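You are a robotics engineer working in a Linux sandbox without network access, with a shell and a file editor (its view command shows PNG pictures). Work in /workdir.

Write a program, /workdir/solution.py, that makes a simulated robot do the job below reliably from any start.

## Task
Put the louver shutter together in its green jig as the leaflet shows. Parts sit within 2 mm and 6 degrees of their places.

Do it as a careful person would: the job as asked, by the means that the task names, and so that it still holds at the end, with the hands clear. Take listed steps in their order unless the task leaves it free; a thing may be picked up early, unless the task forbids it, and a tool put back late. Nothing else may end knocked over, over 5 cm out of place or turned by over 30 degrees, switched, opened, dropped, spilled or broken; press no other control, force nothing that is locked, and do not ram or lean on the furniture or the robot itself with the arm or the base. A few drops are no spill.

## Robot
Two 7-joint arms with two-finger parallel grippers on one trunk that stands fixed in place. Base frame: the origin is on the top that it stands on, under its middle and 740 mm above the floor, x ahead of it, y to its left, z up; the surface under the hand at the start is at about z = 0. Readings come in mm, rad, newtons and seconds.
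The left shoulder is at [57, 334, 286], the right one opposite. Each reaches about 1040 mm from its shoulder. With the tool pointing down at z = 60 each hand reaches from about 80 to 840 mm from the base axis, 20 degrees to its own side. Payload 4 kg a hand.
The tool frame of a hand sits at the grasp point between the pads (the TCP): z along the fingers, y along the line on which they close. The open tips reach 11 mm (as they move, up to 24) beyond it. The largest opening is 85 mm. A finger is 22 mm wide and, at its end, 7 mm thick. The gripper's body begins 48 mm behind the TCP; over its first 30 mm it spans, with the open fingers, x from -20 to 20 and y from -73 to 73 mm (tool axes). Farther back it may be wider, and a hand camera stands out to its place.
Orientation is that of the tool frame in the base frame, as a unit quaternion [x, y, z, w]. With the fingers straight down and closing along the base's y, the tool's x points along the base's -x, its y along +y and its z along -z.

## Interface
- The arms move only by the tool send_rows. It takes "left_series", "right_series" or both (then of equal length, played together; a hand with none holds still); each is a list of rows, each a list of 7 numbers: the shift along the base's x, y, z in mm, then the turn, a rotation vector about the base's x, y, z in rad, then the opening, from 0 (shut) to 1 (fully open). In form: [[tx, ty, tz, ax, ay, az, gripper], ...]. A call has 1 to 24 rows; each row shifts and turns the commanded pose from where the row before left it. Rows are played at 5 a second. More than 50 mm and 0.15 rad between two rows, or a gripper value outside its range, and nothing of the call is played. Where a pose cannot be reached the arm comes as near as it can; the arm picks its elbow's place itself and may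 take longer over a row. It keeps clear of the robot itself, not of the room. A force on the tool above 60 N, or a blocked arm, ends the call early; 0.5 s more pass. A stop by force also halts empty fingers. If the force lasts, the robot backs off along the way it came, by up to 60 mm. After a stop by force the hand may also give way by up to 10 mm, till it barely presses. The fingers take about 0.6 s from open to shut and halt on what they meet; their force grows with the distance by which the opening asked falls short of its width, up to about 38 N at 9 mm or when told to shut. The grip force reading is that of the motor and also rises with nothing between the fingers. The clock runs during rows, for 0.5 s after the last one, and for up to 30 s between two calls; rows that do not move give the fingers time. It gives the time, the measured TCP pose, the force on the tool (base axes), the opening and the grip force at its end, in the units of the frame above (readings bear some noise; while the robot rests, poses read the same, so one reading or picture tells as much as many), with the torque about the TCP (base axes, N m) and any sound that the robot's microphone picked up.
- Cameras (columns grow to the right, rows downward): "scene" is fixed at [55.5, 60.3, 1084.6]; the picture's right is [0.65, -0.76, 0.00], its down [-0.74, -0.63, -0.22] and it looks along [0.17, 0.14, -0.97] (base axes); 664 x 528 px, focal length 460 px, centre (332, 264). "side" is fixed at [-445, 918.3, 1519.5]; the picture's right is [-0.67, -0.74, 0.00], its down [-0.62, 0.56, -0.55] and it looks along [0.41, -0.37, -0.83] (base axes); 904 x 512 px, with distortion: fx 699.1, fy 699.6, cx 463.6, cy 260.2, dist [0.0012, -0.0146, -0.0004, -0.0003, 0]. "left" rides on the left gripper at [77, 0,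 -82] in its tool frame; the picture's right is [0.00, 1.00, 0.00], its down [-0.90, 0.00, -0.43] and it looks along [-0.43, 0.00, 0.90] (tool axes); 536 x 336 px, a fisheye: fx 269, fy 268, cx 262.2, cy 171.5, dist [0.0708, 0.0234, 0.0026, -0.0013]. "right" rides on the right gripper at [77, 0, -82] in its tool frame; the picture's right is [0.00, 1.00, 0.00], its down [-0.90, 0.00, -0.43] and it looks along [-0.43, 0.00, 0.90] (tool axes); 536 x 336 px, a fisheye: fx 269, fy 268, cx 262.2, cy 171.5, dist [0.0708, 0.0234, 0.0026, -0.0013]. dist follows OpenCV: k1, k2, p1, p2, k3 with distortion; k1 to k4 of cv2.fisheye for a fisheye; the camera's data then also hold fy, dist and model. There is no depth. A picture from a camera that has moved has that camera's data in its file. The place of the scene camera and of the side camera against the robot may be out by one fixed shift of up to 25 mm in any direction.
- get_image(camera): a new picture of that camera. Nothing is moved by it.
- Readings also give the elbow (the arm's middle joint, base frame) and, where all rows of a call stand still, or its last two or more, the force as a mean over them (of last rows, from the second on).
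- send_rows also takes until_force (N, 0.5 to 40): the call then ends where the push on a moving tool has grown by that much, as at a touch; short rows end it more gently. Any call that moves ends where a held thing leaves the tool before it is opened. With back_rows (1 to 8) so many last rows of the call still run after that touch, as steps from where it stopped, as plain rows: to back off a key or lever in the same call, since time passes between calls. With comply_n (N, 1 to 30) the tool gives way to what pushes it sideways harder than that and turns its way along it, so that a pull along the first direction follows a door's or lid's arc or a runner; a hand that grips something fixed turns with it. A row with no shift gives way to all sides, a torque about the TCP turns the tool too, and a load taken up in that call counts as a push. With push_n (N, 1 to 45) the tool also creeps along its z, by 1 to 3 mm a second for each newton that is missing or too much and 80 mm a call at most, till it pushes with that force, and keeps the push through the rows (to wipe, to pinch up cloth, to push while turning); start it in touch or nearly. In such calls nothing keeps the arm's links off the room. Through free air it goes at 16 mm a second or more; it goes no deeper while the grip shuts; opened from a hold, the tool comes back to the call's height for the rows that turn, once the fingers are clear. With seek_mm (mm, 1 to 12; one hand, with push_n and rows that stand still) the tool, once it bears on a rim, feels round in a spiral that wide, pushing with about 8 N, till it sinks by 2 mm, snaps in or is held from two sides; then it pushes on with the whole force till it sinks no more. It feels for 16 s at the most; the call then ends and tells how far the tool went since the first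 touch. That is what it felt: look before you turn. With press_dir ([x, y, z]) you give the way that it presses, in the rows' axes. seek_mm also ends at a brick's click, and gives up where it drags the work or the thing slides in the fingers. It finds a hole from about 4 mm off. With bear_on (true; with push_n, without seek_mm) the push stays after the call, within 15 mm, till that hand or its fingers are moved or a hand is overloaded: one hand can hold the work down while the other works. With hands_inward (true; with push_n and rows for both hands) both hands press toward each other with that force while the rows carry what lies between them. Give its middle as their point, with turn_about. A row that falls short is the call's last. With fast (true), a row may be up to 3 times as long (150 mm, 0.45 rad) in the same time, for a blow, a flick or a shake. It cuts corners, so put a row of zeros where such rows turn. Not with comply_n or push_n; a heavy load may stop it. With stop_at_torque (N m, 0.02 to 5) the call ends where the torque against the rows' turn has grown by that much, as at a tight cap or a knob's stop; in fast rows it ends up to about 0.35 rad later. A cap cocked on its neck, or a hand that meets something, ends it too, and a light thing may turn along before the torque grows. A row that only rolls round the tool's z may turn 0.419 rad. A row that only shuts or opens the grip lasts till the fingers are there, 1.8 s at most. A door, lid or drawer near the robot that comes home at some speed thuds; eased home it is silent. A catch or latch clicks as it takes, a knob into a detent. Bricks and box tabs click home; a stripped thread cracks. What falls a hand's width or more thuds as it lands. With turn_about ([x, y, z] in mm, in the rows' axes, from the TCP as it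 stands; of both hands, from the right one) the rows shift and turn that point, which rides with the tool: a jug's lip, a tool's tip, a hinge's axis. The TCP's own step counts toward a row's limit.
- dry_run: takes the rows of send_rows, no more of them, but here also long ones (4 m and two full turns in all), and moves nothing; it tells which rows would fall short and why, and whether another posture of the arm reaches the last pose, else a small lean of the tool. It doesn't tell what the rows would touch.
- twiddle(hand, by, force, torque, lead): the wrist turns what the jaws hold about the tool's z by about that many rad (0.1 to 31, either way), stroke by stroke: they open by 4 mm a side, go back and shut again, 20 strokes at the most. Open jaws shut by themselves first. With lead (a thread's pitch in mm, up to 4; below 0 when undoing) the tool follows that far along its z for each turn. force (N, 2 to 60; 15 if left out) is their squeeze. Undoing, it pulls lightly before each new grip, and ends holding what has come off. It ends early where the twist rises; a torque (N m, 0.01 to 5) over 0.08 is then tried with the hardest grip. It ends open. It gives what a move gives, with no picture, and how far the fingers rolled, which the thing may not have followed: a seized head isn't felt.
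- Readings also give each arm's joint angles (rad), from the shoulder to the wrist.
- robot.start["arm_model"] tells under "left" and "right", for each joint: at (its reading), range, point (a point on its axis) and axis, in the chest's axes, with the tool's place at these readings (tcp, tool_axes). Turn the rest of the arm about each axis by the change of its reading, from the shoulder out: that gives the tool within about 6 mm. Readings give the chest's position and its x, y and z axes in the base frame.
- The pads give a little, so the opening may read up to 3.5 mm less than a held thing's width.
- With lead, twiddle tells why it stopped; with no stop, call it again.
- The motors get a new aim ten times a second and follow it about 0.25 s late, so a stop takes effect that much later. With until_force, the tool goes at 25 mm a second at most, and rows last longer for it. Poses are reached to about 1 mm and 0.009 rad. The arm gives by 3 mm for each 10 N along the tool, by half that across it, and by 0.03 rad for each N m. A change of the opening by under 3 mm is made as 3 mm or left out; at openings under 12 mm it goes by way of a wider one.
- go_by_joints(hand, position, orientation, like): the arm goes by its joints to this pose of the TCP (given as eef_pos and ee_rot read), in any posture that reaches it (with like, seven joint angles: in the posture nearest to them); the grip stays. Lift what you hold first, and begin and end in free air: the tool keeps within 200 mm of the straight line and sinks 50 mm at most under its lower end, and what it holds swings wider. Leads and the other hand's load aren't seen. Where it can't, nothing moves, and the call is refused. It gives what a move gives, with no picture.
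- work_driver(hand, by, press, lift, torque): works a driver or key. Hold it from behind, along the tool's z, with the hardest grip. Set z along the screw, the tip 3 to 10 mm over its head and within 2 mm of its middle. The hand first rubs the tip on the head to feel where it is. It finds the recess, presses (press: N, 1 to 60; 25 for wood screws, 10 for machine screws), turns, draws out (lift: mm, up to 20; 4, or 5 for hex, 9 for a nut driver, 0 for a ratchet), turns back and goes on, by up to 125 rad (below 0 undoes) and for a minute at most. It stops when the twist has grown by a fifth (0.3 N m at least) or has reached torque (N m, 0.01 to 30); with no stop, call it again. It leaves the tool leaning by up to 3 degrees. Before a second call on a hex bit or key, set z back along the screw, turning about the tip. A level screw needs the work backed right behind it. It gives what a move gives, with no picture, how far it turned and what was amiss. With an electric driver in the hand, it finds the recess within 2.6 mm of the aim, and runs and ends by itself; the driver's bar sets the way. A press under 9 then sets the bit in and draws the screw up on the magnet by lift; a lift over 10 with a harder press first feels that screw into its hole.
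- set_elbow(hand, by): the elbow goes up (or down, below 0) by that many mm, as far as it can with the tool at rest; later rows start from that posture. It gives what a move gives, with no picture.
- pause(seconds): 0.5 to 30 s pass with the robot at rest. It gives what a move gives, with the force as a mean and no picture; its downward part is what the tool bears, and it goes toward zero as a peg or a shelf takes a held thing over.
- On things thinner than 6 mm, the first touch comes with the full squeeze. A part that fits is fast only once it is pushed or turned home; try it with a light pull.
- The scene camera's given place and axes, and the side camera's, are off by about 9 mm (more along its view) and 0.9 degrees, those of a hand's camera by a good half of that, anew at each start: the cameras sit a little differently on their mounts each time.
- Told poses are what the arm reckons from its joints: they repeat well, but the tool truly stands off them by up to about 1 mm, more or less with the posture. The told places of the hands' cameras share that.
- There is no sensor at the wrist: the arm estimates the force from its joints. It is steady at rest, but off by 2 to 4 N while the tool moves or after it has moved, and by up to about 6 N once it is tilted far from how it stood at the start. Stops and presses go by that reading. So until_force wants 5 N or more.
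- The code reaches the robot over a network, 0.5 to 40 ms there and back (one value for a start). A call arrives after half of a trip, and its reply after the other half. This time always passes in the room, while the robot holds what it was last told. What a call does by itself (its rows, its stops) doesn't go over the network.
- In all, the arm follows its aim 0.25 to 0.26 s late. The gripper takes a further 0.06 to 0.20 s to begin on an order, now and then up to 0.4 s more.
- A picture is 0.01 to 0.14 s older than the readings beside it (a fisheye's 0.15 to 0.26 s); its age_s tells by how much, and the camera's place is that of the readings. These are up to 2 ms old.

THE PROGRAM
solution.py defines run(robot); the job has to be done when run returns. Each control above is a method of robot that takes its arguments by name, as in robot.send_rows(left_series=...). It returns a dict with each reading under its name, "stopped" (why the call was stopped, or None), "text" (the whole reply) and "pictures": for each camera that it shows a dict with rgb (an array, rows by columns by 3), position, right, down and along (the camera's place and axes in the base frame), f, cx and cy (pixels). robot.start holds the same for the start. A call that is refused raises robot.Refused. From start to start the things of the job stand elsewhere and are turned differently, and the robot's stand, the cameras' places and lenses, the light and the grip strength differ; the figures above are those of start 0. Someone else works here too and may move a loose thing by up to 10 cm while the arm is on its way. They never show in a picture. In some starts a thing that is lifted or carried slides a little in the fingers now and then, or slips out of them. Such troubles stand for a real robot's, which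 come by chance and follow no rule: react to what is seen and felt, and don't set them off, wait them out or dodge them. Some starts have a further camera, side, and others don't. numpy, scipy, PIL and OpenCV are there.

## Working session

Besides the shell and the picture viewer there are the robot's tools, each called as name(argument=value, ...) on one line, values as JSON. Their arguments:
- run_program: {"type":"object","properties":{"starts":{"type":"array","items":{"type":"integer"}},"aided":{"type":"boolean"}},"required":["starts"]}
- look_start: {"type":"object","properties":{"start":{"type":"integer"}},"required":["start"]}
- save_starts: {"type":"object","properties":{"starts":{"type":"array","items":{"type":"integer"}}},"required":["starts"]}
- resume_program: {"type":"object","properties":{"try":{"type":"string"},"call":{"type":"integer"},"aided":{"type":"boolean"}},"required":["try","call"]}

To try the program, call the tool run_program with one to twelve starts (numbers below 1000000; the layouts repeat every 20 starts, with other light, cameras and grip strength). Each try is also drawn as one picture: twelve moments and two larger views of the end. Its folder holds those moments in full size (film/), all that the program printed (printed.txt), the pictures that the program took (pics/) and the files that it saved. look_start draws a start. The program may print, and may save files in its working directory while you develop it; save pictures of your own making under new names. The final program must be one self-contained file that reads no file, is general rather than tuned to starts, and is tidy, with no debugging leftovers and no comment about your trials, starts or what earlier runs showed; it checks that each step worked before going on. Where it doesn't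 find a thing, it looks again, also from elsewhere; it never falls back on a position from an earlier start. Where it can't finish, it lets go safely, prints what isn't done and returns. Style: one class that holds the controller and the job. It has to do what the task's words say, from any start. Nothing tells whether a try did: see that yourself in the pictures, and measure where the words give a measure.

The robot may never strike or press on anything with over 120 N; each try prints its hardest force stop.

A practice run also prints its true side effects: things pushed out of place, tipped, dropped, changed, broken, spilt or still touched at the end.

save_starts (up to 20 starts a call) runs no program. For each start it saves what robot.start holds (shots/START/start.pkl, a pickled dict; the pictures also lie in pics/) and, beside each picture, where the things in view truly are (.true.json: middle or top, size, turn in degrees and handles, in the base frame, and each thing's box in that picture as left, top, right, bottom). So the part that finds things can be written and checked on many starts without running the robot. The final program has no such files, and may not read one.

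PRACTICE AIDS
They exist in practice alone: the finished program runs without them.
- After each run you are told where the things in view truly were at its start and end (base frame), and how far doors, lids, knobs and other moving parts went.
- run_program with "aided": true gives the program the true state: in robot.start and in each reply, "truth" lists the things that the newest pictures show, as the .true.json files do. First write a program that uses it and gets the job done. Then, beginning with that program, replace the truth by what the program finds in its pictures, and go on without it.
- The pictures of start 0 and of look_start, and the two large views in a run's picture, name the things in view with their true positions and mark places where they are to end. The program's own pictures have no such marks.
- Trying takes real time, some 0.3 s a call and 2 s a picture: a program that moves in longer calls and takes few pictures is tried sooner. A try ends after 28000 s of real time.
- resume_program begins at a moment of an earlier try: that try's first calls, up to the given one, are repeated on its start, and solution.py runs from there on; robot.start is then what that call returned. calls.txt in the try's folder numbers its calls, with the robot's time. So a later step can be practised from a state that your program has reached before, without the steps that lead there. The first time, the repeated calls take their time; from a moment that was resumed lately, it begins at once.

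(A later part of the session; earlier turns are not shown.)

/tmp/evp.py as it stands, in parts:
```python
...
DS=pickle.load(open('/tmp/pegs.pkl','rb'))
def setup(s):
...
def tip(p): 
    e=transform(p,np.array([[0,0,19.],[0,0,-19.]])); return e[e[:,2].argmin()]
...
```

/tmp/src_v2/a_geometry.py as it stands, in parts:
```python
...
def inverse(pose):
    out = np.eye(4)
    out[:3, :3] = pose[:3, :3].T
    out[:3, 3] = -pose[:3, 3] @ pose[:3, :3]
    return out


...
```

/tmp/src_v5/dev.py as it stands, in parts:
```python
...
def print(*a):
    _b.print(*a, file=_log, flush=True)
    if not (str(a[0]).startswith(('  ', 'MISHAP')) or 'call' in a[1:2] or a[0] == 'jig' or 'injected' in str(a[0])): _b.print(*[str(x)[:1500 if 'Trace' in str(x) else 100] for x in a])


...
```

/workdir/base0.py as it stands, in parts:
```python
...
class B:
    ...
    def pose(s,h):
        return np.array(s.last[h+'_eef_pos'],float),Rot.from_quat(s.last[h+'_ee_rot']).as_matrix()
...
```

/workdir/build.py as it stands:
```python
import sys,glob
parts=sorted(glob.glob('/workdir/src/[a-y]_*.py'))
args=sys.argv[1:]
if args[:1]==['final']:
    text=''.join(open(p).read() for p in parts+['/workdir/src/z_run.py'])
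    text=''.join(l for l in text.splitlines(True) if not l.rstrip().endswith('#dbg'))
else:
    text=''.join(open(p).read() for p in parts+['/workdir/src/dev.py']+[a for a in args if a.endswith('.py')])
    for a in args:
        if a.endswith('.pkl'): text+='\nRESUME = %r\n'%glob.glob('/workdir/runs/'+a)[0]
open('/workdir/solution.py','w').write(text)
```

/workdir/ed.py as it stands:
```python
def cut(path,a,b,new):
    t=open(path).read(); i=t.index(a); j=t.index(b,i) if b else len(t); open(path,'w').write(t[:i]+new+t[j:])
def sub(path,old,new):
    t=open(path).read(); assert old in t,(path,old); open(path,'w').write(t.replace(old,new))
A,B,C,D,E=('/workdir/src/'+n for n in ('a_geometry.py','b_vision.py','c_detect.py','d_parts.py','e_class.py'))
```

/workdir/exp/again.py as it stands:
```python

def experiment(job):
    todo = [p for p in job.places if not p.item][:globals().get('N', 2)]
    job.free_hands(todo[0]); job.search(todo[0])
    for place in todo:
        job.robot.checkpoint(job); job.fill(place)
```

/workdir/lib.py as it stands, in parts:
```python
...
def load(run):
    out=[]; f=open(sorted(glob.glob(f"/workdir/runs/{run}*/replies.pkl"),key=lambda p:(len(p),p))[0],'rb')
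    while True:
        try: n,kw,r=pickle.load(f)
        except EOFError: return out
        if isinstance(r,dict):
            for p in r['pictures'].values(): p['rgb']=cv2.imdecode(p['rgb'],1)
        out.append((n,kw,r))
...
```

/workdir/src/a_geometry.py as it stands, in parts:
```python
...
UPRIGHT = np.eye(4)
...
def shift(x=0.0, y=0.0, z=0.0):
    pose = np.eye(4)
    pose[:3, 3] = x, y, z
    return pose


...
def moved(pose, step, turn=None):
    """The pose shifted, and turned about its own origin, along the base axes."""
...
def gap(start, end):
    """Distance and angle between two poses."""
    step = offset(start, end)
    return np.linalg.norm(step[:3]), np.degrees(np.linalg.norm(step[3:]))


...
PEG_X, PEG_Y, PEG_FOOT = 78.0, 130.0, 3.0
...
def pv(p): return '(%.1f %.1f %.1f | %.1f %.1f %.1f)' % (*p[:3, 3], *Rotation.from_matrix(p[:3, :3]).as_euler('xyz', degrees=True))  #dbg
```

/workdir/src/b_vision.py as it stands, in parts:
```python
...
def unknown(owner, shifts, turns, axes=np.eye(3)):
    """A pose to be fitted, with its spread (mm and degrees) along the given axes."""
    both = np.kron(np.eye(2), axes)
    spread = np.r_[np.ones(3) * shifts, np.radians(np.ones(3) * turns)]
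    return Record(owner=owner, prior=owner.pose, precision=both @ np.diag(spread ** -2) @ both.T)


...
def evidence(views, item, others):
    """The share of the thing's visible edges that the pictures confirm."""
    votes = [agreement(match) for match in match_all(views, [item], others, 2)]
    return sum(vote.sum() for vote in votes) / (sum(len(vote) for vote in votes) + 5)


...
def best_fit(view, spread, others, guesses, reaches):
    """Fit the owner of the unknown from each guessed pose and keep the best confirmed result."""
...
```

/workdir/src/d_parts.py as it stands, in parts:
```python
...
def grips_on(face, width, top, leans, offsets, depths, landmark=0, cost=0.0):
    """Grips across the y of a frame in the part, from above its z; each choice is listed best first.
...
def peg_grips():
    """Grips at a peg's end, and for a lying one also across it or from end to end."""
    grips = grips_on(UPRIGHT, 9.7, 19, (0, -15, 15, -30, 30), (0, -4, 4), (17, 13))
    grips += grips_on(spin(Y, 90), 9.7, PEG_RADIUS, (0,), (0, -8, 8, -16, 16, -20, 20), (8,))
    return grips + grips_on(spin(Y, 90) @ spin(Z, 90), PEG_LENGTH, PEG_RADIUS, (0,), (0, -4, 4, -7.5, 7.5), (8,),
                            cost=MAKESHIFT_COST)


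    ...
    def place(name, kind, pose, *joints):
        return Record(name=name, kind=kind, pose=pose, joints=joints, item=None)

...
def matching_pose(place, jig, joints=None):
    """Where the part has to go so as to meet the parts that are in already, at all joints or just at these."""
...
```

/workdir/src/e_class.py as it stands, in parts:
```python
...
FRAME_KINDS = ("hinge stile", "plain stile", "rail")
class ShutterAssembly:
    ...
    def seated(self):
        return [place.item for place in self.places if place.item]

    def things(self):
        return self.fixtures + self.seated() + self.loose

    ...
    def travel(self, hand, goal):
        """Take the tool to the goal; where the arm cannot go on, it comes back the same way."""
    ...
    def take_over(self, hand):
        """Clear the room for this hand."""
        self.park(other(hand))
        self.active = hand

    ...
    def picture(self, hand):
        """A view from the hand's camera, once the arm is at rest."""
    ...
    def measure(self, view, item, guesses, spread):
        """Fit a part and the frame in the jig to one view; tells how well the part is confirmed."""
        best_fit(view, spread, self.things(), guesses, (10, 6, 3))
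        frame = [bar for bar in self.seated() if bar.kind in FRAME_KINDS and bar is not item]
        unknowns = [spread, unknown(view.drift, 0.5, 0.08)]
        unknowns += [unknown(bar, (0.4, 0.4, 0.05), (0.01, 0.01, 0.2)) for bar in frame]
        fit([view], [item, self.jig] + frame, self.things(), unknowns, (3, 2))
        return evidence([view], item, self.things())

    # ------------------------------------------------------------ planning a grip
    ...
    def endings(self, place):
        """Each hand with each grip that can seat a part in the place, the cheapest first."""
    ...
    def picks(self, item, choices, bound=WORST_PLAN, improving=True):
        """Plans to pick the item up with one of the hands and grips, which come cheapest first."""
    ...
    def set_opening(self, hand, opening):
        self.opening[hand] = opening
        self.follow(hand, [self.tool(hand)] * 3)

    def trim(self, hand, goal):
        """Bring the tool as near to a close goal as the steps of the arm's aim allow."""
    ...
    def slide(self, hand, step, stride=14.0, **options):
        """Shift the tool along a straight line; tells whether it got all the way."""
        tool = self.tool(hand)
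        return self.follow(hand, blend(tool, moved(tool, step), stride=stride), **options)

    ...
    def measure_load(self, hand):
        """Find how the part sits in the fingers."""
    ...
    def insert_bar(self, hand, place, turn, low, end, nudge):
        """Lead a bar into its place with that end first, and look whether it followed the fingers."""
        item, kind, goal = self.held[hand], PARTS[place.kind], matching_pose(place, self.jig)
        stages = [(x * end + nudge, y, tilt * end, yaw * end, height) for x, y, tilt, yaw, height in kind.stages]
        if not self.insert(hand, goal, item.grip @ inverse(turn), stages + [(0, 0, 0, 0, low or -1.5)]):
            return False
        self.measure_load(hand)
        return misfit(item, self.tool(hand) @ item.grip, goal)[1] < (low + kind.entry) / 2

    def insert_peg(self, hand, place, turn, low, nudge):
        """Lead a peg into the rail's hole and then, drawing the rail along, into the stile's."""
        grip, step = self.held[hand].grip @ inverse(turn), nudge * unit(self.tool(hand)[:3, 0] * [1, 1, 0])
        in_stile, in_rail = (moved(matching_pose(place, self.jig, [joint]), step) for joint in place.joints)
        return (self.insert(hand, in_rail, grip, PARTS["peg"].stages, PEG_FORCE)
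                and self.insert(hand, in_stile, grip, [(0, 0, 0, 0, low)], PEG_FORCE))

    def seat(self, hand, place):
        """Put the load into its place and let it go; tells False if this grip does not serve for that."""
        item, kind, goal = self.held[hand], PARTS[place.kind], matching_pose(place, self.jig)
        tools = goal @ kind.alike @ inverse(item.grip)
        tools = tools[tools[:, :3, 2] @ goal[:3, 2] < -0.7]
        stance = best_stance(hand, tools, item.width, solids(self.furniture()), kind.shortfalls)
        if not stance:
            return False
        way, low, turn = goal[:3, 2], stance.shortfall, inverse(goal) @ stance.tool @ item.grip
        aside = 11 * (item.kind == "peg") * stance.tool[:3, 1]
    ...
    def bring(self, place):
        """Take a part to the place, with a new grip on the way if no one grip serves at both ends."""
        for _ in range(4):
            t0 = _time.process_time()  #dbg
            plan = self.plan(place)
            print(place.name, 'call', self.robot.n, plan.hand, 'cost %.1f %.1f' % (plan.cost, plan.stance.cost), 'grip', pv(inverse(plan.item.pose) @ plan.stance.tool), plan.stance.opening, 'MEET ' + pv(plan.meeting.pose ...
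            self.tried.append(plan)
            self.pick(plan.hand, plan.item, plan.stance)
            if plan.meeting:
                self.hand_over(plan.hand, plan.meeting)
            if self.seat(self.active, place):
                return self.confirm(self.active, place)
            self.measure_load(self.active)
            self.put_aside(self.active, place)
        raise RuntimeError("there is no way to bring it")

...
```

```bash
cd /workdir; cat > /tmp/evr.py <<'EOF'
exec(open('/tmp/evp.py').read().split("if __name__")[0])
def holes_of(s,perturb=None):
    job,it,tool,lean=setup(s); place=[p for p in job.places if p.name==s['name']][0]
    rail=place.joints[1][0].item; stile=place.joints[0][0].item
    if perturb is not None:
        h=matching_pose(place,job.jig)[:3,3]
        rail.pose=moved(rail.pose,job.jig.pose[:3,:3]@np.r_[perturb[:2],0],np.radians(perturb[2])*Z)
    v=job.picture(s['hand']); job.picture=lambda h:v
    e0=evidence([v],rail,job.things()),evidence([v],stile,job.things())
    pr=builtins.print; builtins.print=lambda *a,**k:None
    job.measure_load(s['hand']); builtins.print=pr
    t=tip(tool@it.grip)
    return [(matching_pose(place,job.jig,[j])[:3,3]-t)[:2] for j in place.joints],e0,(evidence([v],rail,job.things()),evidence([v],stile,job.things()))
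if __name__=='__main__':
    import os
    rng=np.random.default_rng(0); base=pickle.load(open('/tmp/base_r.pkl','rb')) if os.path.exists('/tmp/base_r.pkl') else None
    out=[]; errs=[]; ch=[]
    for k,s in enumerate(DS[:77]+DS[81:]):
        h,e0,e1=holes_of(s); out.append(h)
        a=rng.uniform(0,6.28); p=np.r_[rng.uniform(2,4)*np.array([np.cos(a),np.sin(a)]),rng.normal(0,0.5)]
        g,f0,f1=holes_of(s,p); ref=base[k] if base else h
        errs.append(np.linalg.norm(g[1]-ref[1])); ch.append([np.linalg.norm(h[i]-ref[i]) for i in (0,1)])
        if errs[-1]>1 or max(ch[-1])>0.5: print(k,s['run'],np.round(e0,2),np.round(e1,2),'pert',p.round(1),np.round(f0,2),np.round(f1,2),'err',round(errs[-1],1),np.round(ch[-1],1))
    print('perturbed err',np.percentile(errs,[50,80,90,95,100]),'changes',np.percentile(ch,[50,90,100],axis=0))
    if not base: pickle.dump(out,open('/tmp/base_r.pkl','wb'))
EOF
rm -f /tmp/base_r.pkl; time python3 /tmp/evr.py 2>&1 | tail -25
```

```text
70 034_start40 [0.6  0.49] [0.64 0.81] pert [2.4 1.5 1.2] [0.19 0.53] [0.23 0.86] err 3.6 [0. 0.]
71 034_start45 [0.22 0.52] [0.75 0.58] pert [-3.8  0.7 -0.1] [0.11 0.42] [0.19 0.57] err 4.2 [0. 0.]
72 034_start45 [0.53 0.48] [0.81 0.48] pert [ 1.9 -1.1 -0.3] [0.14 0.58] [0.5 0.5] err 2.2 [0. 0.]
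73 034_start45 [0.64 0.66] [0.79 0.82] pert [ 3.4  1.6 -0. ] [0.09 0.69] [0.54 0.87] err 2.7 [0. 0.]
74 035_start60 [0.64 0.39] [0.8  0.79] pert [-2.3  0.1  0.3] [0.59 0.39] [0.62 0.79] err 2.6 [0. 0.]
75 035_start60 [0.74 0.69] [0.83 0.79] pert [-1.4  3.1  0.5] [0.05 0.71] [0.16 0.81] err 2.7 [0. 0.]
76 035_start60 [0.53 0.9 ] [0.81 0.91] pert [-3.6 -0.2 -0.5] [0.35 0.88] [0.36 0.9 ] err 2.8 [0. 0.]
77 035_start61 [0.55 0.64] [0.77 0.68] pert [-2.1 -1.1  0.6] [0.05 0.66] [0.61 0.68] err 1.9 [0. 0.]
78 035_start61 [0.75 0.59] [0.8  0.74] pert [-4.   0.3 -0.6] [0.48 0.6 ] [0.54 0.73] err 4.1 [0. 0.]
79 035_start61 [0.42 0.39] [0.62 0.41] pert [ 3.5 -0.8 -1.6] [0.09 0.39] [0.13 0.41] err 4.4 [0. 0.]
80 035_start61 [0.51 0.7 ] [0.79 0.8 ] pert [ 1.2 -3.  -0.2] [0.14 0.7 ] [0.2  0.77] err 4.0 [0. 0.]
83 035_start62 [0.71 0.45] [0.78 0.48] pert [ 0.6 -2.9  0.1] [0.12 0.45] [0.2  0.48] err 2.5 [0. 0.]
84 035_start62 [0.66 0.67] [0.85 0.75] pert [ 1.6 -1.5 -0.5] [0.21 0.67] [0.62 0.75] err 2.3 [0. 0.]
85 035_start63 [0.57 0.48] [0.78 0.44] pert [ 0.9 -3.5 -0.3] [0.21 0.45] [0.23 0.42] err 3.4 [0. 0.]
86 035_start63 [0.35 0.59] [0.76 0.8 ] pert [ 0.7 -2.3  1.2] [0.12 0.58] [0.22 0.8 ] err 4.3 [0. 0.]
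87 035_start63 [0.74 0.71] [0.82 0.73] pert [-2.7  1.5 -0.5] [0.14 0.69] [0.59 0.72] err 3.0 [0. 0.]
90 035_start64 [0.72 0.48] [0.81 0.79] pert [ 1.7 -3.6  0.5] [0.12 0.47] [0.2  0.81] err 4.2 [0. 0.]
91 035_start64 [0.32 0.59] [0.81 0.58] pert [-3.5  1.8 -0.5] [0.13 0.57] [0.16 0.69] err 4.5 [0. 0.]
92 035_start65 [0.4  0.46] [0.68 0.63] pert [-3.5 -0.1 -0.4] [0.16 0.43] [0.24 0.6 ] err 3.4 [0. 0.]
93 035_start65 [0.52 0.81] [0.79 0.83] pert [-3.7  0.6  0.2] [0.18 0.82] [0.57 0.85] err 5.2 [0. 0.]
94 035_start65 [0.7  0.53] [0.85 0.58] pert [-1.   3.4 -0.3] [0.35 0.61] [0.36 0.62] err 3.6 [0. 0.]
95 035_start65 [0.7 0.4] [0.85 0.76] pert [ 2.3  1.5 -0.5] [0.12 0.4 ] [0.61 0.77] err 2.7 [0. 0.]
perturbed err [2.99 3.81 4.3  4.53 5.24] changes [[0. 0.]
 [0. 0.]
 [0. 0.]]
real	1m11.948s
user	1m10.106s
sys	0m2.052s
```

```bash
cd /workdir; python3 - <<'EOF'
from ed import *
sub(E,'''        frame = [bar for bar in self.seated() if bar.kind in FRAME_KINDS and bar is not item]
        unknowns =''','''        frame = [bar for bar in self.seated() if bar.kind in FRAME_KINDS and bar is not item]
        for bar in frame:
            if (item.kind, bar.kind) == ("peg", "rail") and gap(bar.pose, item.pose)[0] < PEG_Y:
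                play = unknown(bar, (1, 3, 0.05), (0.01, 0.01, 1), bar.pose[:3, :3])
                best_fit(view, play, self.things(), [bar.pose @ shift(y=y) for y in (0, -2.5, 2.5, -5, 5)], (4, 2))
        unknowns =''')
sub(E,'''"""Fit a part and the frame in the jig to one view; tells how well the part is confirmed."""''','''"""Fit a part and the frame in the jig to one view; tells how well the part is confirmed.

        A rail lies loose till it is pegged, so the one under a peg is looked for farther afield.
        """''')
sub(D,'''    """Grips at a peg's end, and for a lying one also across it or from end to end."""
    grips = grips_on(UPRIGHT, 9.7, 19, (0, -15, 15, -30, 30), (0, -4, 4), (17, 13))
''','''    """Grips at a peg's end, best with its side toward the camera; for a lying one also across it or from end to end."""
    grips = grips_on(UPRIGHT, 9.7, 19, (0, -15, -30), (0, -4, 4), (17, 13))
    grips += grips_on(UPRIGHT, 9.7, 19, (15, 30), (0, -4, 4), (17, 13), cost=3.0)
''')
EOF
sed -i 's/p=np.r_\[rng.uniform(2,4)\*np.array(\[np.cos(a),np.sin(a)\]),rng.normal(0,0.5)\]/p=np.r_[rng.uniform(-1.2,1.2),rng.uniform(2,6)*np.sign(np.sin(a)),rng.normal(0,0.7)]/' /tmp/evr.py
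time python3 /tmp/evr.py 2>&1 | tail -25
```

```text
9 024_start4 [0.4  0.33] [0.78 0.43] pert [0.9 5.7 1. ] [0.19 0.16] [0.52 0.46] err 1.8 [0.2 0.1]
24 027_start17 [0.3  0.53] [0.8 0.9] pert [ 1.1  5.6 -0.4] [0.21 0.54] [0.45 0.93] err 2.0 [0.  0.2]
34 032_start20 [0.16 0.21] [0.78 0.79] pert [ 0.3 -5.8  1. ] [0.13 0.21] [0.78 0.79] err 1.2 [0.5 1.1]
58 033_start22 [0.61 0.59] [0.81 0.77] pert [ 0.7 -2.4 -0.5] [0.1  0.54] [0.81 0.77] err 0.3 [0.  0.6]
60 033_start25 [0.53 0.76] [0.84 0.88] pert [ 1.1  5.2 -2.2] [0.15 0.75] [0.43 0.88] err 1.6 [0.1 0.2]
61 033_start25 [0.26 0.3 ] [0.75 0.54] pert [ 0.2 -4.6  0.6] [0.22 0.39] [0.75 0.55] err 2.7 [0.  2.7]
71 034_start45 [0.22 0.52] [0.71 0.53] pert [ 0.5 -3.2 -0.2] [0.21 0.43] [0.7  0.53] err 0.9 [0.7 0.8]
79 035_start61 [0.42 0.39] [0.64 0.42] pert [-0.5 -2.8  0.9] [0.44 0.39] [0.61 0.42] err 1.0 [0.  1.2]
84 035_start62 [0.66 0.67] [0.87 0.75] pert [ 0.1 -2.9  0.5] [0.15 0.67] [0.87 0.75] err 0.5 [0.  0.5]
perturbed err [0.15 0.28 0.51 1.02 2.69] changes [[0.04 0.14]
 [0.12 0.42]
 [0.71 2.71]]
real	1m16.012s
user	1m14.076s
sys	0m2.148s
```

```bash
cd /workdir; python3 build.py exp/again.py 035_start60/state_282.pkl; cat lg.sh
```

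```text
#!/bin/bash
d=${1:+/workdir/runs/$1/}; d=${d:-$(ls -d /workdir/runs/*/ | tail -1)}; echo $d
grep -v "${2:-insert\|elbow\|in hand\|look 0.[789]\|gripped\|^   \[}" $d/log.txt | cut -c1-${W:-200}
```

resume_program(try="035_start60", call=282, aided=true)

```text
start 60: the program ran to its end; ended at 912 s after 239 calls; force stops 0; side effects: none; picture: runs/038_start60/film.png
truly, at the start (base frame, mm): hinge stile middle [205.0, 453.0, 14.0], turned 174.0 degrees; plain stile middle [284.0, 532.0, 14.0], turned 177.0 degrees; shutter rail middle [339.0, -200.0, 14.0], turned 176.0 degrees; cover strip middle [277.0, 590.0, 5.0], turned 0.0 degrees; shutter rail middle [520.0, -81.0, 14.0], turned -79.0 degrees; cover strip middle [319.0, 653.0, 5.0], turned 0.0 degrees; corner peg middle [336.0, -14.0, 19.0], turned 83.0 degrees; corner peg middle [262.0, 12.0, 19.0], turned 154.0 degrees; corner peg middle [366.0, -59.0, 19.0], turned 104.0 degrees; corner peg middle [349.0, 18.0, 19.0], turned -73.0 degrees; louver slat middle [202.0, -26.0, 22.0], turned -90.0 degrees; louver slat middle [202.0, -54.0, 22.0], turned -90.0 degrees; louver slat middle [202.0, -82.0, 22.0], turned -90.0 degrees; louver slat middle [202.0, -110.0, 22.0], turned -90.0 degrees; louver slat middle [202.0, -138.0, 22.0], turned -90.0 degrees; louver slat middle [202.0, -166.0, 22.0], turned -90.0 degrees
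truly, at the end (base frame, mm): hinge stile middle [156.0, 220.0, 26.0], turned -90.0 degrees; plain stile middle [315.0, 220.0, 26.0], turned -90.0 degrees; shutter rail middle [238.0, 90.0, 26.0], turned -90.0 degrees; cover strip middle [277.0, 590.0, 5.0], turned 0.0 degrees; shutter rail middle [329.0, 443.0, 20.0], turned 46.0 degrees; cover strip middle [319.0, 653.0, 5.0], turned 0.0 degrees; corner peg middle [409.0, 407.0, 9.0], turned -149.0 degrees; corner peg middle [316.0, 90.0, 34.0], turned 163.0 degrees; corner peg middle [315.0, 350.0, 34.0], turned -11.0 degrees; louver slat middle [202.0, -26.0, 22.0], turned -90.0 degrees; louver slat middle [202.0, -54.0, 22.0], turned -90.0 degrees; louver slat middle [202.0, -82.0, 22.0], turned -90.0 degrees; louver slat middle [202.0, -110.0, 22.0], turned -90.0 degrees; louver slat middle [202.0, -138.0, 22.0], turned -90.0 degrees; louver slat middle [202.0, -166.0, 22.0], turned -90.0 degrees; louver slat middle [202.0, -194.0, 22.0], turned -90.0 degrees
peg 3: the left hand fell short: None
peg 4: the peg is not where it was
peg 4: the right hand did not get through: stopped in row 7 (right hand): the held thing left the to
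calls 521 real 194 cpu 30 robot t 911.6
```

```bash
cd /workdir; W=260 ./lg.sh 038_start60 'elbow'; ls runs/038_start60 runs/038_start60/film
```

```text
/workdir/runs/038_start60/
  stray peg [45, 14] [(0.77, '(313.6 354.3 44.1 | 4.0 -1.0 12.0)'), (0.63, '(313.6 353.4 55.2 | 5.2 -0.1 -1.7)')]
  flat 0.61 (313.6 353.6 45.6 | 0.0 -0.0 12.1)
  stray peg [41, 13] [(0.78, '(313.6 354.4 43.9 | 3.2 -3.1 40.7)'), (0.23, '(327.9 322.6 15.9 | -139.9 88.3 130.4)')]
  flat 0.6 (313.6 353.5 45.6 | 0.0 -0.0 41.3)
  adopted true-est [0.8 0.3 1.1] tilt 4
peg 3 call 303 left cost 0.7 0.1 grip (5.5 -3.2 28.4 | 180.0 15.0 -30.0) 19.7  cpu 0.2
  look 0.9 (312.7 354.2 43.9 | 3.1 -3.0 40.7) moved [-0.9 -0.2  0. ] true-est [ 1.5 -0.2  1. ] tilt 4
  gripped 10.0 21.9 [1.8, 0.1, -0.2] (-0.5 -0.4 -0.4 | 0.1 -0.0 -0.3)
  in hand 0.87 (-0.1 -0.1 -0.6 | -0.2 0.4 0.0) 10.0 true-est [ 2.1 -1.1  1.3] tilt 1
  insert (0.5 -0.5 36.3 | -0.1 -0.1 -0.0) -> (0.7 -0.3 27.7 | -0.1 -0.1 -0.0) [1.5, 0.5, 0.0]
  insert (0.3 0.1 27.5 | -0.1 -0.1 -0.0) -> (-0.3 -0.1 16.6 | -0.1 -0.1 -0.0) [1.0, -0.3, 1.1]
   [323] stopped in row 7 (left hand): the force on the tool changed by as much as was asked; the c
  insert (0.2 -0.4 16.6 | -0.1 -0.1 -0.1) -> (-0.1 0.5 11.1 | -0.2 -0.3 -0.0) [2.0, -0.1, 0.4]
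  in hand 0.27 (0.0 -0.2 -0.2 | -0.3 -1.0 0.0) 10.4 true-est [1.9 0.1 1.4] tilt 5
  in hand 0.68 (-1.8 1.4 2.7 | 9.7 14.8 1.1) 10.4 true-est [ 3.9 -1.7 -0.3] tilt 5
  insert (-0.4 -0.2 40.3 | -0.1 -0.1 -0.1) -> (0.6 -0.1 29.0 | -0.2 -0.1 -0.1) [0.2, 0.3, 2.2]
  insert (0.1 0.2 28.3 | -0.1 -0.0 -0.1) -> (0.2 0.2 17.6 | -0.2 -0.0 -0.1) [-1.7, 1.3, 2.1]
   [337] stopped in row 4 (left hand): the force on the tool changed by as much as was asked; the c
  insert (-0.1 -0.5 17.6 | -0.2 -0.0 -0.1) -> (-0.2 -0.5 17.6 | -0.2 -0.0 -0.1) [-1.1, 0.9, 0.9]
  in hand 0.44 (0.4 -0.2 -1.2 | -0.6 -1.1 0.0) 10.0 true-est [ 0.6 -0.   0. ] tilt 5
  insert (2.0 -0.0 36.0 | 0.0 -0.5 -0.3) -> (3.1 0.6 30.6 | 0.0 -0.6 -0.3) [1.7, 0.5, 5.4]
   [351] stopped in row 5 (left hand): the force on the tool changed by as much as was asked; the c
  insert (0.2 -0.3 30.8 | 0.0 0.0 -0.3) -> (1.3 0.3 29.4 | 0.0 -0.1 -0.3) [2.1, -0.3, 1.2]
  in hand 0.38 (0.8 -0.5 -1.0 | -3.1 -5.2 0.2) 9.6 true-est [-0.2 -0.5  1.2] tilt 3
  in hand 0.54 (-1.5 0.8 3.6 | 7.7 13.7 0.9) 9.6 true-est [ 2.7 -2.1 -2.6] tilt 3
peg 3: the left hand fell short: None
MISHAP at call 356 left (314.1 341.2 98.9 | 180.0 -7.9 0.0) {'peg'}
  in hand 0.65 (0.3 -0.0 -0.3 | -0.9 -1.6 0.0) 9.6 true-est [ 2.9 -1.9 -2.5] tilt 9
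  aside (380.0 405.0 19.0 | 0.0 0.0 -60.0) 2.9 40
   [364] stopped in row 6 (left hand): the force on the tool changed by as much as was asked; the c
   [365] stopped in row 4 (left hand): the force on the tool changed by as much as was asked; the c
  gone peg (379.5 406.0 19.0 | -0.0 -0.0 -60.0) 0.08
  found peg (225.7 424.6 4.9 | -1.0 90.0 77.0) 0.94 True
peg 3 call 376 right cost 2.0 0.0 grip (6.1 -1.6 28.4 | 180.0 15.0 -15.0) 19.7  cpu 0.3
  look 0.94 (366.5 -59.2 19.0 | 0.0 0.0 56.0) moved [ 0.2  0.1 -0. ] true-est [-0.1  0.5 -0. ] tilt 0
  gripped 10.0 22.3 [-0.3, -2.2, 0.1] (0.6 -0.1 -0.2 | 0.0 -0.1 0.2)
  in hand 0.86 (-0.1 0.1 1.4 | 0.8 1.5 -0.0) 10.0 true-est [-0.2  0.2 -1.2] tilt 1
  insert (0.2 -0.2 37.8 | 0.0 0.1 0.0) -> (0.4 -0.7 27.9 | 0.0 0.1 0.0) [0.9, -2.1, -0.1]
  insert (0.6 -0.5 28.2 | 0.0 0.1 0.0) -> (0.3 -0.4 16.0 | 0.0 0.1 0.0) [0.6, -1.8, -1.0]
  insert (-0.2 0.5 16.2 | 0.0 0.1 0.0) -> (0.1 0.7 6.1 | 0.0 0.1 0.0) [0.2, -2.0, 0.6]
  press -0.4 [0.1, -6.4, 10.4] true-est [-2.7  1.5 -0. ] tilt 2
peg 4 call 406 left cost 42.3 25.5 grip (-20.7 -3.3 -0.0 | -90.0 0.0 -60.0) 42.0  cpu 0.6
  look 0.79 (225.9 424.9 4.8 | -1.7 90.0 76.2) moved [ 0.1  0.3 -0. ] true-est [-0.2 -1.1  0.3] tilt 90
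   [413] stopped in row 11 (left hand): the force on the tool changed by as much as was asked; the 
  gripped 38.0 22.4 [1.5, -1.5, 0.7] (-1.5 -0.1 -1.9 | 0.0 0.2 -0.3)
  in hand 0.91 (2.7 0.8 0.0 | -0.0 -0.0 -0.1) 38.0 true-est [-0.4 -1.8  0.2] tilt 90
  aside (335.0 450.0 4.8 | -90.0 75.0 30.0) 50.1 40
   [419] stopped in row 6 (left hand): the force on the tool changed by as much as was asked; the c
   [420] stopped in row 4 (left hand): the force on the tool changed by as much as was asked; the c
peg 4 call 422 left cost 18.3 0.2 grip (-20.7 -3.3 -0.0 | -90.0 0.0 -60.0) 48.0  cpu 0.7
  look 0.09 (334.2 451.5 4.9 | -90.0 75.0 32.1) moved [-0.8  1.5  0. ] 
peg 4: the peg is not where it was
MISHAP at call 425 left (332.9 449.1 79.0 | 180.0 15.2 30.3) {'peg'}
  found peg (397.2 458.5 4.8 | 169.8 90.0 -66.8) 0.84 True
peg 4 call 436 left cost 21.7 3.1 grip (-21.2 0.0 16.0 | 0.0 90.0 0.0) 19.7 MEET (410.0 -280.0 85.0 | -180.0 60.0 -90.0)(0.0 -0.0 -26.4 | -0.0 0.0 0.0) cpu 0.7
  look 0.86 (396.6 458.6 4.8 | 178.2 90.0 -58.5) moved [-0.6  0.1 -0. ] true-est [-0.2 -1.4 -0.4] tilt 90
  gripped 10.0 21.7 [0.2, -0.7, 1.2] (-0.5 0.5 -0.2 | -0.0 0.2 -0.1)
  in hand 0.91 (-0.1 0.2 -0.1 | 0.1 0.1 0.0) 9.6 true-est [ 0.  -0.9 -1.3] tilt 119
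  look 0.67 (409.7 -281.1 84.4 | -179.7 60.5 -89.7) moved [ 0.6 -0.3  0.1] true-est [-0.1 -0.3 -1.1] tilt 119
  gripped 9.6 21.4 [-0.6, -0.6, -2.9] (-0.5 -0.1 0.7 | -0.0 0.2 0.2)
   [468] stopped in row 7 (right hand): the held thing left the tool; the commanded pose is now the
peg 4: the right hand did not get through: stopped in row 7 (right hand): the held thing left the tool; the commanded pose is now the measured one
MISHAP at call 468 right (398.2 -239.2 98.4 | 179.8 48.0 -63.9) {'peg'}
  found peg (415.6 -307.4 4.9 | 1.0 90.0 108.0) 0.92 True
peg 4 call 480 right cost 23.4 2.9 grip (-21.2 0.0 -16.0 | -0.0 90.0 0.0) 19.7 MEET (410.0 -280.0 85.0 | 0.0 37.5 90.0)(-6.3 0.0 28.4 | 180.0 15.0 180.0) cpu 1.6
  look 0.93 (415.2 -306.7 4.9 | 4.9 90.0 112.1) moved [-0.4  0.7 -0. ] true-est [-0.1  0.3 -0.3] tilt 90
  gripped 10.0 21.6 [-0.9, -2.3, 1.6] (-0.3 -0.9 -0.5 | 0.2 0.0 -0.1)
  in hand 0.64 (-0.7 0.1 0.3 | -0.7 1.0 0.0) 9.6 true-est [ 1.2 -0.3 -0.3] tilt 143
  look 0.84 (409.4 -279.4 84.8 | -0.9 37.8 89.6) moved [-0.3  1.3 -0.2] true-est [ 0.  -0.6 -1. ] tilt 143
  gripped 10.0 22.2 [0.5, -1.9, -1.9] (1.1 -0.4 -0.5 | 0.0 -0.2 0.1)
  in hand 0.85 (0.3 1.2 1.1 | 0.0 -1.1 0.0) 10.0 true-est [ 1.3 -0.7 -1.4] tilt 179
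  insert (0.1 -0.4 39.1 | -0.0 -0.2 -0.1) -> (-0.2 -0.3 28.6 | -0.1 -0.1 -0.0) [1.1, -1.1, 0.3]
  insert (-0.2 -0.3 28.6 | -0.1 -0.1 -0.0) -> (-0.1 -0.6 15.5 | -0.0 -0.2 -0.0) [0.9, -1.3, -0.5]
  insert (0.1 -0.2 15.5 | -0.1 -0.1 -0.0) -> (0.2 0.3 6.2 | -0.1 -0.1 -0.0) [1.6, -1.4, 0.2]
  press -0.7 [-3.5, 1.6, 21.4] true-est [-0.4 -0.1 -0. ] tilt 178
calls 521 real 194 cpu 30 robot t 911.6
runs/038_start60:
calls.txt
film
film.png
log.txt
pics
printed.txt
replies.pkl
solution.py
state_303.pkl
state_356.pkl
state_406.pkl
state_425.pkl
state_468.pkl

runs/038_start60/film:
00_515s.png
01_544s.png
02_573s.png
03_605s.png
04_637s.png
05_670s.png
06_711s.png
07_752s.png
08_795s.png
09_837s.png
10_883s.png
11_912s.png
```

View /workdir/runs/038_start60/film.png

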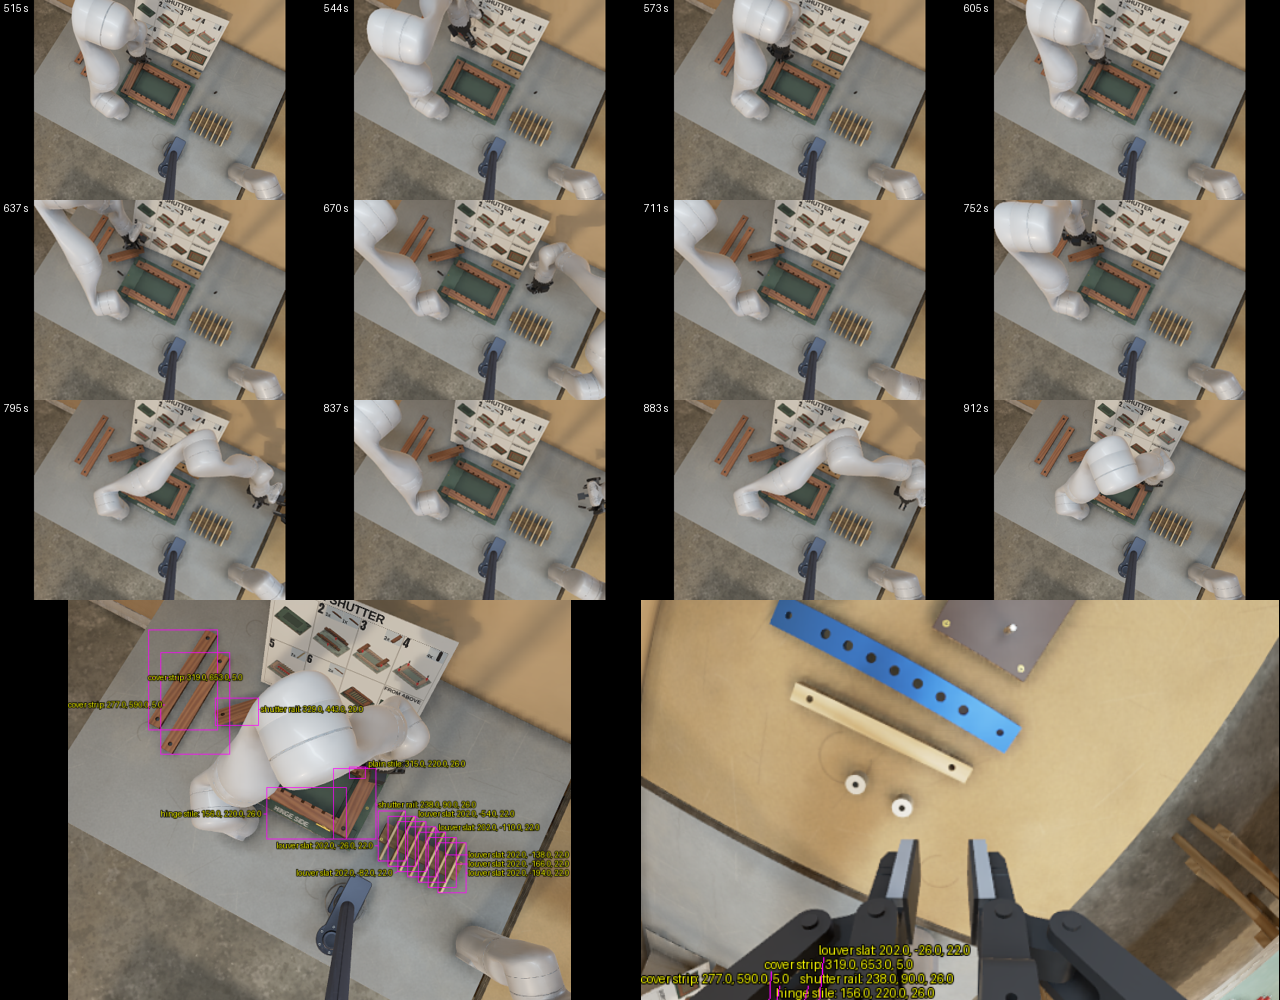

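```bash
cd /workdir; cat > /tmp/evr2.py <<'EOF'
exec(open('/tmp/evr.py').read().split("if __name__")[0])
o=[]
for k,s in enumerate(DS):
    h,e0,e1=holes_of(s); d=h[1]-h[0]; o.append(d)
    if np.linalg.norm(d)>1.1: print(k,s['run'],s['name'],s['call'],d.round(1),np.round(e1,2))
o=np.array(o); print(np.percentile(np.linalg.norm(o,axis=1),[50,80,90,95]),o.std(0))
EOF
python3 /tmp/evr2.py; W=220 ./lg.sh 035_start60 'elbow' | sed -n '/^rail 1/,/MISHAP/p' | head -70
```

```text
rail 1 call 139 left cost 1.6 0.1 grip (-9.2 -0.0 19.1 | -180.0 24.0 -180.0) 50  cpu 0.8
  look 0.93 (519.6 -80.1 14.0 | -0.0 0.0 10.8) moved [-1.1  1.1  0. ] 
  gripped 40.0 21.7 [1.3, 0.9, 1.0] (-0.2 0.1 0.4 | 0.2 -0.2 -0.2)
  cross rail 0.83 
  in hand 0.87 (-0.1 -0.0 -0.1 | 0.1 0.3 0.0) 40.0 
  insert (-2.0 2.1 23.2 | 0.3 4.6 -0.0) -> (-2.6 2.1 13.2 | 0.3 4.6 -0.0) [0.8, 0.5, -1.6]
  insert (1.1 1.4 13.4 | 0.1 2.1 -0.1) -> (1.1 1.4 8.1 | -0.2 2.4 -0.0) [1.8, -0.4, -1.7]
  insert (0.6 -0.2 7.5 | 0.3 -0.3 -0.0) -> (0.2 -0.2 0.2 | 0.3 -0.0 -0.0) [1.2, 0.4, 2.6]
  in hand 0.82 (-0.3 0.1 0.0 | -0.1 -0.1 -0.0) 40.0 
  centred [-0.4  0.4] [-0.4  0.4] [-0.1 -0.3] [1.2, 0.4, 2.6]
  confirm 0.88 (0.4 -0.5 -0.1 | 0.1 0.1 -0.1) [0.6 0.1] 
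rail 2 call 176 left cost 0.9 0.4 grip (-4.7 0.0 18.3 | -180.0 12.0 -180.0) 50  cpu 0.6
  look 0.92 (338.5 -199.0 14.0 | -0.0 -0.0 85.8) moved [-0.7  1.1  0. ] 
  gripped 40.0 21.6 [1.7, 0.6, -1.3] (-0.2 -0.4 -0.4 | 0.1 -0.0 0.1)
  cross rail 0.81 
  in hand 0.86 (-0.9 0.7 -0.3 | -0.1 0.2 0.0) 40.0 
  insert (1.3 1.4 23.6 | -0.1 -4.3 0.2) -> (1.4 1.6 12.6 | -0.1 -4.5 0.2) [1.0, -0.3, -0.3]
  insert (-1.2 1.2 12.3 | -0.1 -2.5 0.0) -> (-1.0 1.5 8.7 | -0.1 -2.4 0.0) [-2.0, -0.2, 0.9]
  insert (0.4 -0.2 8.8 | 0.1 0.2 0.0) -> (0.5 -0.4 0.4 | -0.1 0.2 0.0) [1.4, 0.6, 5.5]
  in hand 0.9 (-0.1 0.4 -0.4 | 0.1 -0.2 0.0) 40.0 
  centred [0.3 0.2] [0.3 0.2] [ 0.1 -0.4] [1.4, 0.6, 5.4]
  confirm 0.9 (0.1 0.4 0.2 | 0.1 -0.1 -0.0) [0.5 0.3] 
peg 1 call 208 right cost 1.2 0.0 grip (4.5 -4.5 28.4 | 180.0 15.0 -45.0) 19.7  cpu 1.3
  look 0.87 (262.7 11.4 19.0 | 0.0 0.0 110.1) moved [ 0.1 -0.5 -0. ] 
  gripped 10.0 21.1 [-1.7, -2.4, 0.3] (-0.1 -0.5 -0.2 | -0.0 0.0 -0.2)
  in hand 0.87 (-0.2 -0.2 0.1 | -0.1 -0.1 -0.0) 10.0 
  insert (0.7 0.1 36.6 | -0.2 -0.1 -0.0) -> (1.0 0.0 11.8 | -0.2 -0.2 -0.0) [0.6, -1.0, -0.5]
  press -0.2 [-2.2, -4.1, 9.8] 
peg 2 call 234 right cost 0.0 0.0 grip (0.0 0.0 26.4 | 180.0 0.0 -0.0) 19.7  cpu 0.3
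  look 0.93 (350.1 17.8 19.0 | 0.0 0.0 56.3) moved [ 0.4 -0.6 -0. ] 
  gripped 10.0 21.6 [0.9, -2.3, -0.3] (-0.3 0.2 0.1 | -0.0 0.3 0.1)
  in hand 0.8 (-0.2 -0.2 0.7 | 0.4 0.2 -0.0) 10.0 
  insert (-0.0 -0.4 37.6 | -0.2 -0.0 0.1) -> (-0.2 -0.1 12.0 | -0.4 -0.0 0.1) [1.2, -1.5, 0.4]
  press -0.7 [-1.1, -4.5, 18.5] 
peg 3 call 251 left cost 0.9 0.0 grip (-1.6 -6.1 28.4 | -180.0 15.0 -105.0) 19.7  cpu 0.2
  look 0.91 (335.0 -13.4 19.0 | 0.0 0.0 53.7) moved [-0.9  0.6 -0. ] 
  gripped 10.0 22.2 [1.4, 1.2, 0.4] (0.2 -0.6 0.5 | 0.1 0.1 -0.0)
  in hand 0.87 (-0.1 0.1 0.8 | 0.7 0.3 0.0) 10.0 
   [272] stopped in row 17 (left hand): the force on the tool changed by as much as was asked; the 
  insert (0.8 0.7 38.3 | 0.0 -0.1 -0.0) -> (1.7 0.4 23.0 | 0.0 -0.1 -0.0) [0.1, -1.9, -1.5]
   [273] stopped in row 2 (left hand): it sank and bears again, or is held from two sides; the comm
  seek [ -0.9   5.5 -18.3] [4.538, -4.712]
the left tool went since the first touch: [-1.3, 5.5, -17.6]

   [281] stopped in row 16 (left hand): the force on the tool changed by as much as was asked; the 
  press 10.5 [1.0, 0.8, 3.8] 
peg 3: it is not in its place
MISHAP at call 282 left (315.2 350.5 117.2 | 179.8 -0.2 0.0) {'peg'}Traceback (most recent call last):
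  File "/tmp/evr2.py", line 1, in <module>
    exec(open('/tmp/evr.py').read().split("if __name__")[0])
    ~~~~^^^^^^^^^^^^^^^^^^^^^^^^^^^^^^^^^^^^^^^^^^^^^^^^^^^^
  File "<string>", line 1
    exec(open('/tmp/evp.py').read().split("
                                          ^
SyntaxError: unterminated string literal (detected at line 1)
```

```bash
cd /workdir; sed -i '1s/.*/exec(open("\/tmp\/evr.py").read().split("\\nif __name__")[0])/' /tmp/evr2.py; python3 /tmp/evr2.py
```

```text
0 024_start0 peg 1 711 [0.2 1.3] [0.8  0.84]
7 024_start4 peg 1 180 [1.  0.9] [0.84 0.86]
15 027_start14 peg 2 234 [1.2 0.3] [0.81 0.71]
22 027_start17 peg 1 243 [1.3 1.3] [0.8  0.45]
23 027_start17 peg 2 309 [ 1.4 -0.6] [0.75 0.78]
24 027_start17 peg 3 329 [-0.5  1.3] [0.8 0.9]
29 027_start18 peg 4 327 [-0.1 -1.2] [0.68 0.9 ]
34 032_start20 peg 1 235 [1.2 0. ] [0.78 0.79]
38 032_start21 peg 1 207 [1.2 0.9] [0.85 0.76]
42 032_start23 peg 1 182 [1.  0.9] [0.8  0.54]
56 032_start52 peg 3 254 [-1.1  0.6] [0.86 0.91]
57 033_start22 peg 1 299 [0.8 0.9] [0.76 0.63]
60 033_start25 peg 1 406 [0.5 1.2] [0.84 0.88]
61 033_start25 peg 4 770 [-0.7 -2.9] [0.75 0.54]
66 033_start40 peg 3 428 [-1.6 -0.3] [0.79 0.83]
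71 034_start45 peg 1 272 [ 1.8 -0.4] [0.71 0.53]
74 035_start60 peg 1 220 [1.4 0.1] [0.8 0.8]
77 035_start60 peg 3 319 [-0.9  3.9] [0.78 0.62]
78 035_start60 peg 3 365 [-0.8  2.3] [0.77 0.62]
79 035_start60 peg 3 414 [-1.3  3.7] [0.88 0.9 ]
80 035_start60 peg 3 458 [-0.7  3. ] [0.9 0.9]
83 035_start61 peg 3 259 [-1.3 -1.2] [0.64 0.42]
86 035_start62 peg 2 253 [1.3 0.2] [0.8  0.69]
97 035_start65 peg 2 232 [ 1.4 -0.2] [0.78 0.84]
98 035_start65 peg 3 250 [-0.4 -1. ] [0.85 0.59]
99 035_start65 peg 4 274 [-0.8 -0.8] [0.88 0.77]
[0.68 1.22 1.47 1.92] [0.71 0.85]
```

```bash
cd /workdir; python3 - <<'EOF'
from ed import *
sub(E,'''    def insert_peg(self, hand, place, turn, low, nudge):''','''    def askew(self, place):
        """Whether the rail at a peg's place has crept so far out that the holes do not meet."""
        if place.kind != "peg":
            return False
        in_stile, in_rail = (matching_pose(place, self.jig, [joint]) for joint in place.joints)
        print('  askew', (inverse(in_stile) @ in_rail)[:2, 3].round(1))  #dbg
        return abs((inverse(in_stile) @ in_rail)[1, 3]) > 1.8 + 0.3 * len(self.tried)

    def square(self, place):
        """Pinch a seated rail back into its place."""
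        place.item.pose = matching_pose(place, self.jig)
        for plan in self.picks(place.item, self.endings(place))[:1]:
            hand, opening, reach = plan.hand, plan.stance.opening + 4, 40 * plan.stance.way
            print('  square', hand, pv(inverse(place.item.pose) @ plan.stance.tool), opening)  #dbg
            self.take_over(hand)
            self.opening[hand] = opening
            self.travel(hand, moved(plan.stance.tool, reach))
            self.trim(hand, moved(plan.stance.tool, reach))
            if self.slide(hand, -reach, 5.0, until_force=10):
                self.trim(hand, plan.stance.tool)
                self.set_opening(hand, 0.0)
                self.set_opening(hand, opening)
            self.slide(hand, reach)

    def insert_peg(self, hand, place, turn, low, nudge):''')
sub(E,'''            self.measure_load(hand)
            if (self.insert_peg(''','''            self.measure_load(hand)
            if self.askew(place):
                return False
            if (self.insert_peg(''')
sub(E,'''tells False if this grip does not serve for that."""''','''tells False if the grip or the place is not fit for that."""''')
sub(E,'''            t0 = _time.process_time()  #dbg
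            plan = self.plan(place)''','''            if self.askew(place):
                self.square(place.joints[1][0])
            t0 = _time.process_time()  #dbg
            plan = self.plan(place)''')
EOF
python3 build.py exp/again.py 035_start60/state_282.pkl
```

```text
(no output)
```

resume_program(try="035_start60", call=282, aided=true)

```text
start 60: the program ran to its end; ended at 689 s after 105 calls; force stops 0; side effects: none; picture: runs/039_start60/film.png
truly, at the start (base frame, mm): hinge stile middle [205.0, 453.0, 14.0], turned 174.0 degrees; plain stile middle [284.0, 532.0, 14.0], turned 177.0 degrees; shutter rail middle [339.0, -200.0, 14.0], turned 176.0 degrees; cover strip middle [277.0, 590.0, 5.0], turned 0.0 degrees; shutter rail middle [520.0, -81.0, 14.0], turned -79.0 degrees; cover strip middle [319.0, 653.0, 5.0], turned 0.0 degrees; corner peg middle [336.0, -14.0, 19.0], turned 83.0 degrees; corner peg middle [262.0, 12.0, 19.0], turned 154.0 degrees; corner peg middle [366.0, -59.0, 19.0], turned 104.0 degrees; corner peg middle [349.0, 18.0, 19.0], turned -73.0 degrees; louver slat middle [202.0, -26.0, 22.0], turned -90.0 degrees; louver slat middle [202.0, -54.0, 22.0], turned -90.0 degrees; louver slat middle [202.0, -82.0, 22.0], turned -90.0 degrees; louver slat middle [202.0, -110.0, 22.0], turned -90.0 degrees; louver slat middle [202.0, -138.0, 22.0], turned -90.0 degrees; louver slat middle [202.0, -166.0, 22.0], turned -90.0 degrees
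truly, at the end (base frame, mm): hinge stile middle [156.0, 220.0, 26.0], turned -90.0 degrees; plain stile middle [315.0, 220.0, 26.0], turned -90.0 degrees; shutter rail middle [238.0, 90.0, 26.0], turned -90.0 degrees; cover strip middle [277.0, 590.0, 5.0], turned 0.0 degrees; shutter rail middle [238.0, 350.0, 26.0], turned 90.0 degrees; cover strip middle [319.0, 653.0, 5.0], turned 0.0 degrees; corner peg middle [316.0, 350.0, 34.0], turned 125.0 degrees; corner peg middle [159.0, 350.0, 34.0], turned 33.0 degrees; corner peg middle [315.0, 90.0, 34.0], turned 120.0 degrees; corner peg middle [159.0, 90.0, 34.0], turned -57.0 degrees; louver slat middle [202.0, -26.0, 22.0], turned -90.0 degrees; louver slat middle [202.0, -54.0, 22.0], turned -90.0 degrees; louver slat middle [202.0, -82.0, 22.0], turned -90.0 degrees; louver slat middle [202.0, -110.0, 22.0], turned -90.0 degrees; louver slat middle [202.0, -138.0, 22.0], turned -90.0 degrees; louver slat middle [202.0, -166.0, 22.0], turned -90.0 degrees
calls 387 real 77 cpu 15 robot t 688.9
```

```bash
cd /workdir; W=220 ./lg.sh '' 'elbow\|stray\|flat'
```

```text
/workdir/runs/039_start60/
  adopted true-est [-0.3  0.8 -1.7] tilt 4
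  askew [-0.8  0.1]
peg 3 call 303 left cost 0.7 0.1 grip (-6.1 1.6 -28.4 | 0.0 -15.0 165.0) 19.7  cpu 0.2
  look 0.9 (312.3 354.2 43.3 | 175.8 0.2 176.3) moved [-1.4 -0.1  0. ] true-est [-1.7  1.  -1.6] tilt 4
  gripped 10.0 21.9 [1.9, -0.4, 0.8] (0.1 -0.5 0.7 | 0.2 0.1 -0.3)
  in hand 0.86 (-0.0 -0.0 -1.0 | 0.4 -0.1 0.0) 10.0 true-est [-1.9  1.  -1.5] tilt 1
  askew [-1.6  6. ]
  in hand 0.87 (0.0 0.0 -0.1 | 0.3 0.2 -0.0) 10.0 true-est [-1.9  1.  -1.6] tilt 1
  aside (380.0 270.0 19.0 | 180.0 0.0 120.0) 2.2 40
  askew [-1.5  6. ]
  square left (9.2 0.0 19.1 | 180.0 24.0 -0.0) 54
peg 3 call 330 left cost 2.2 0.0 grip (-6.1 1.6 -28.4 | 0.0 -15.0 165.0) 19.7  cpu 0.3
  look 0.85 (381.2 269.3 19.0 | -180.0 -0.0 120.0) moved [ 1.2 -0.7 -0. ] true-est [-1.2  1.4 -0. ] tilt 0
  gripped 10.0 21.7 [1.5, -0.4, -0.4] (-0.0 0.3 0.3 | -0.1 0.4 -0.1)
  in hand 0.88 (0.0 0.3 -0.6 | -0.5 0.3 0.0) 10.0 true-est [-0.9  0.6  0.1] tilt 1
  askew [-1.6  0.4]
  insert (-0.2 -0.0 37.0 | -0.4 0.1 -0.2) -> (0.0 -0.0 27.9 | -0.4 0.1 -0.2) [1.3, -0.9, -0.3]
  insert (0.1 0.0 27.9 | -0.3 0.1 -0.2) -> (0.0 0.0 16.4 | -0.3 0.1 -0.2) [0.7, -0.2, 0.2]
  insert (-0.4 0.0 16.5 | -0.3 0.1 -0.2) -> (-0.4 -0.1 6.5 | -0.3 0.2 -0.2) [0.2, -1.6, 0.0]
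  press -0.9 [0.8, 1.1, 26.0] true-est [-1.9 -0.6  0. ] tilt 1
  askew [-1.5 -1.1]
peg 4 call 361 right cost 0.6 0.2 grip (0.0 0.0 26.4 | 180.0 0.0 -15.0) 19.7  cpu 0.6
  look 0.93 (366.3 -59.2 19.0 | 0.0 0.0 56.0) moved [-0.  0. -0.] true-est [ 0.   0.4 -0. ] tilt 0
  gripped 10.0 21.6 [0.2, -1.3, 0.7] (0.1 0.2 -0.4 | 0.1 0.1 0.1)
  in hand 0.8 (-0.3 -0.2 0.2 | 0.7 1.4 -0.0) 10.0 true-est [-0.4  0.4 -0.6] tilt 0
  askew [-1.2 -0.2]
  insert (-0.1 0.0 37.8 | -0.1 -0.1 0.0) -> (-0.3 0.2 27.9 | -0.1 0.0 0.0) [-0.3, -1.2, -0.5]
  insert (-0.3 0.2 27.9 | -0.1 0.0 0.0) -> (-0.6 0.2 15.7 | -0.1 0.0 0.0) [1.3, -1.7, -1.6]
  insert (0.3 -0.2 15.5 | -0.1 0.0 -0.0) -> (0.3 0.2 6.1 | -0.1 0.0 -0.0) [-0.7, -2.5, 0.2]
  press -0.3 [-1.0, -4.2, 19.3] true-est [ 1.4 -0.5 -0. ] tilt 3
calls 387 real 77 cpu 15 robot t 688.9
```

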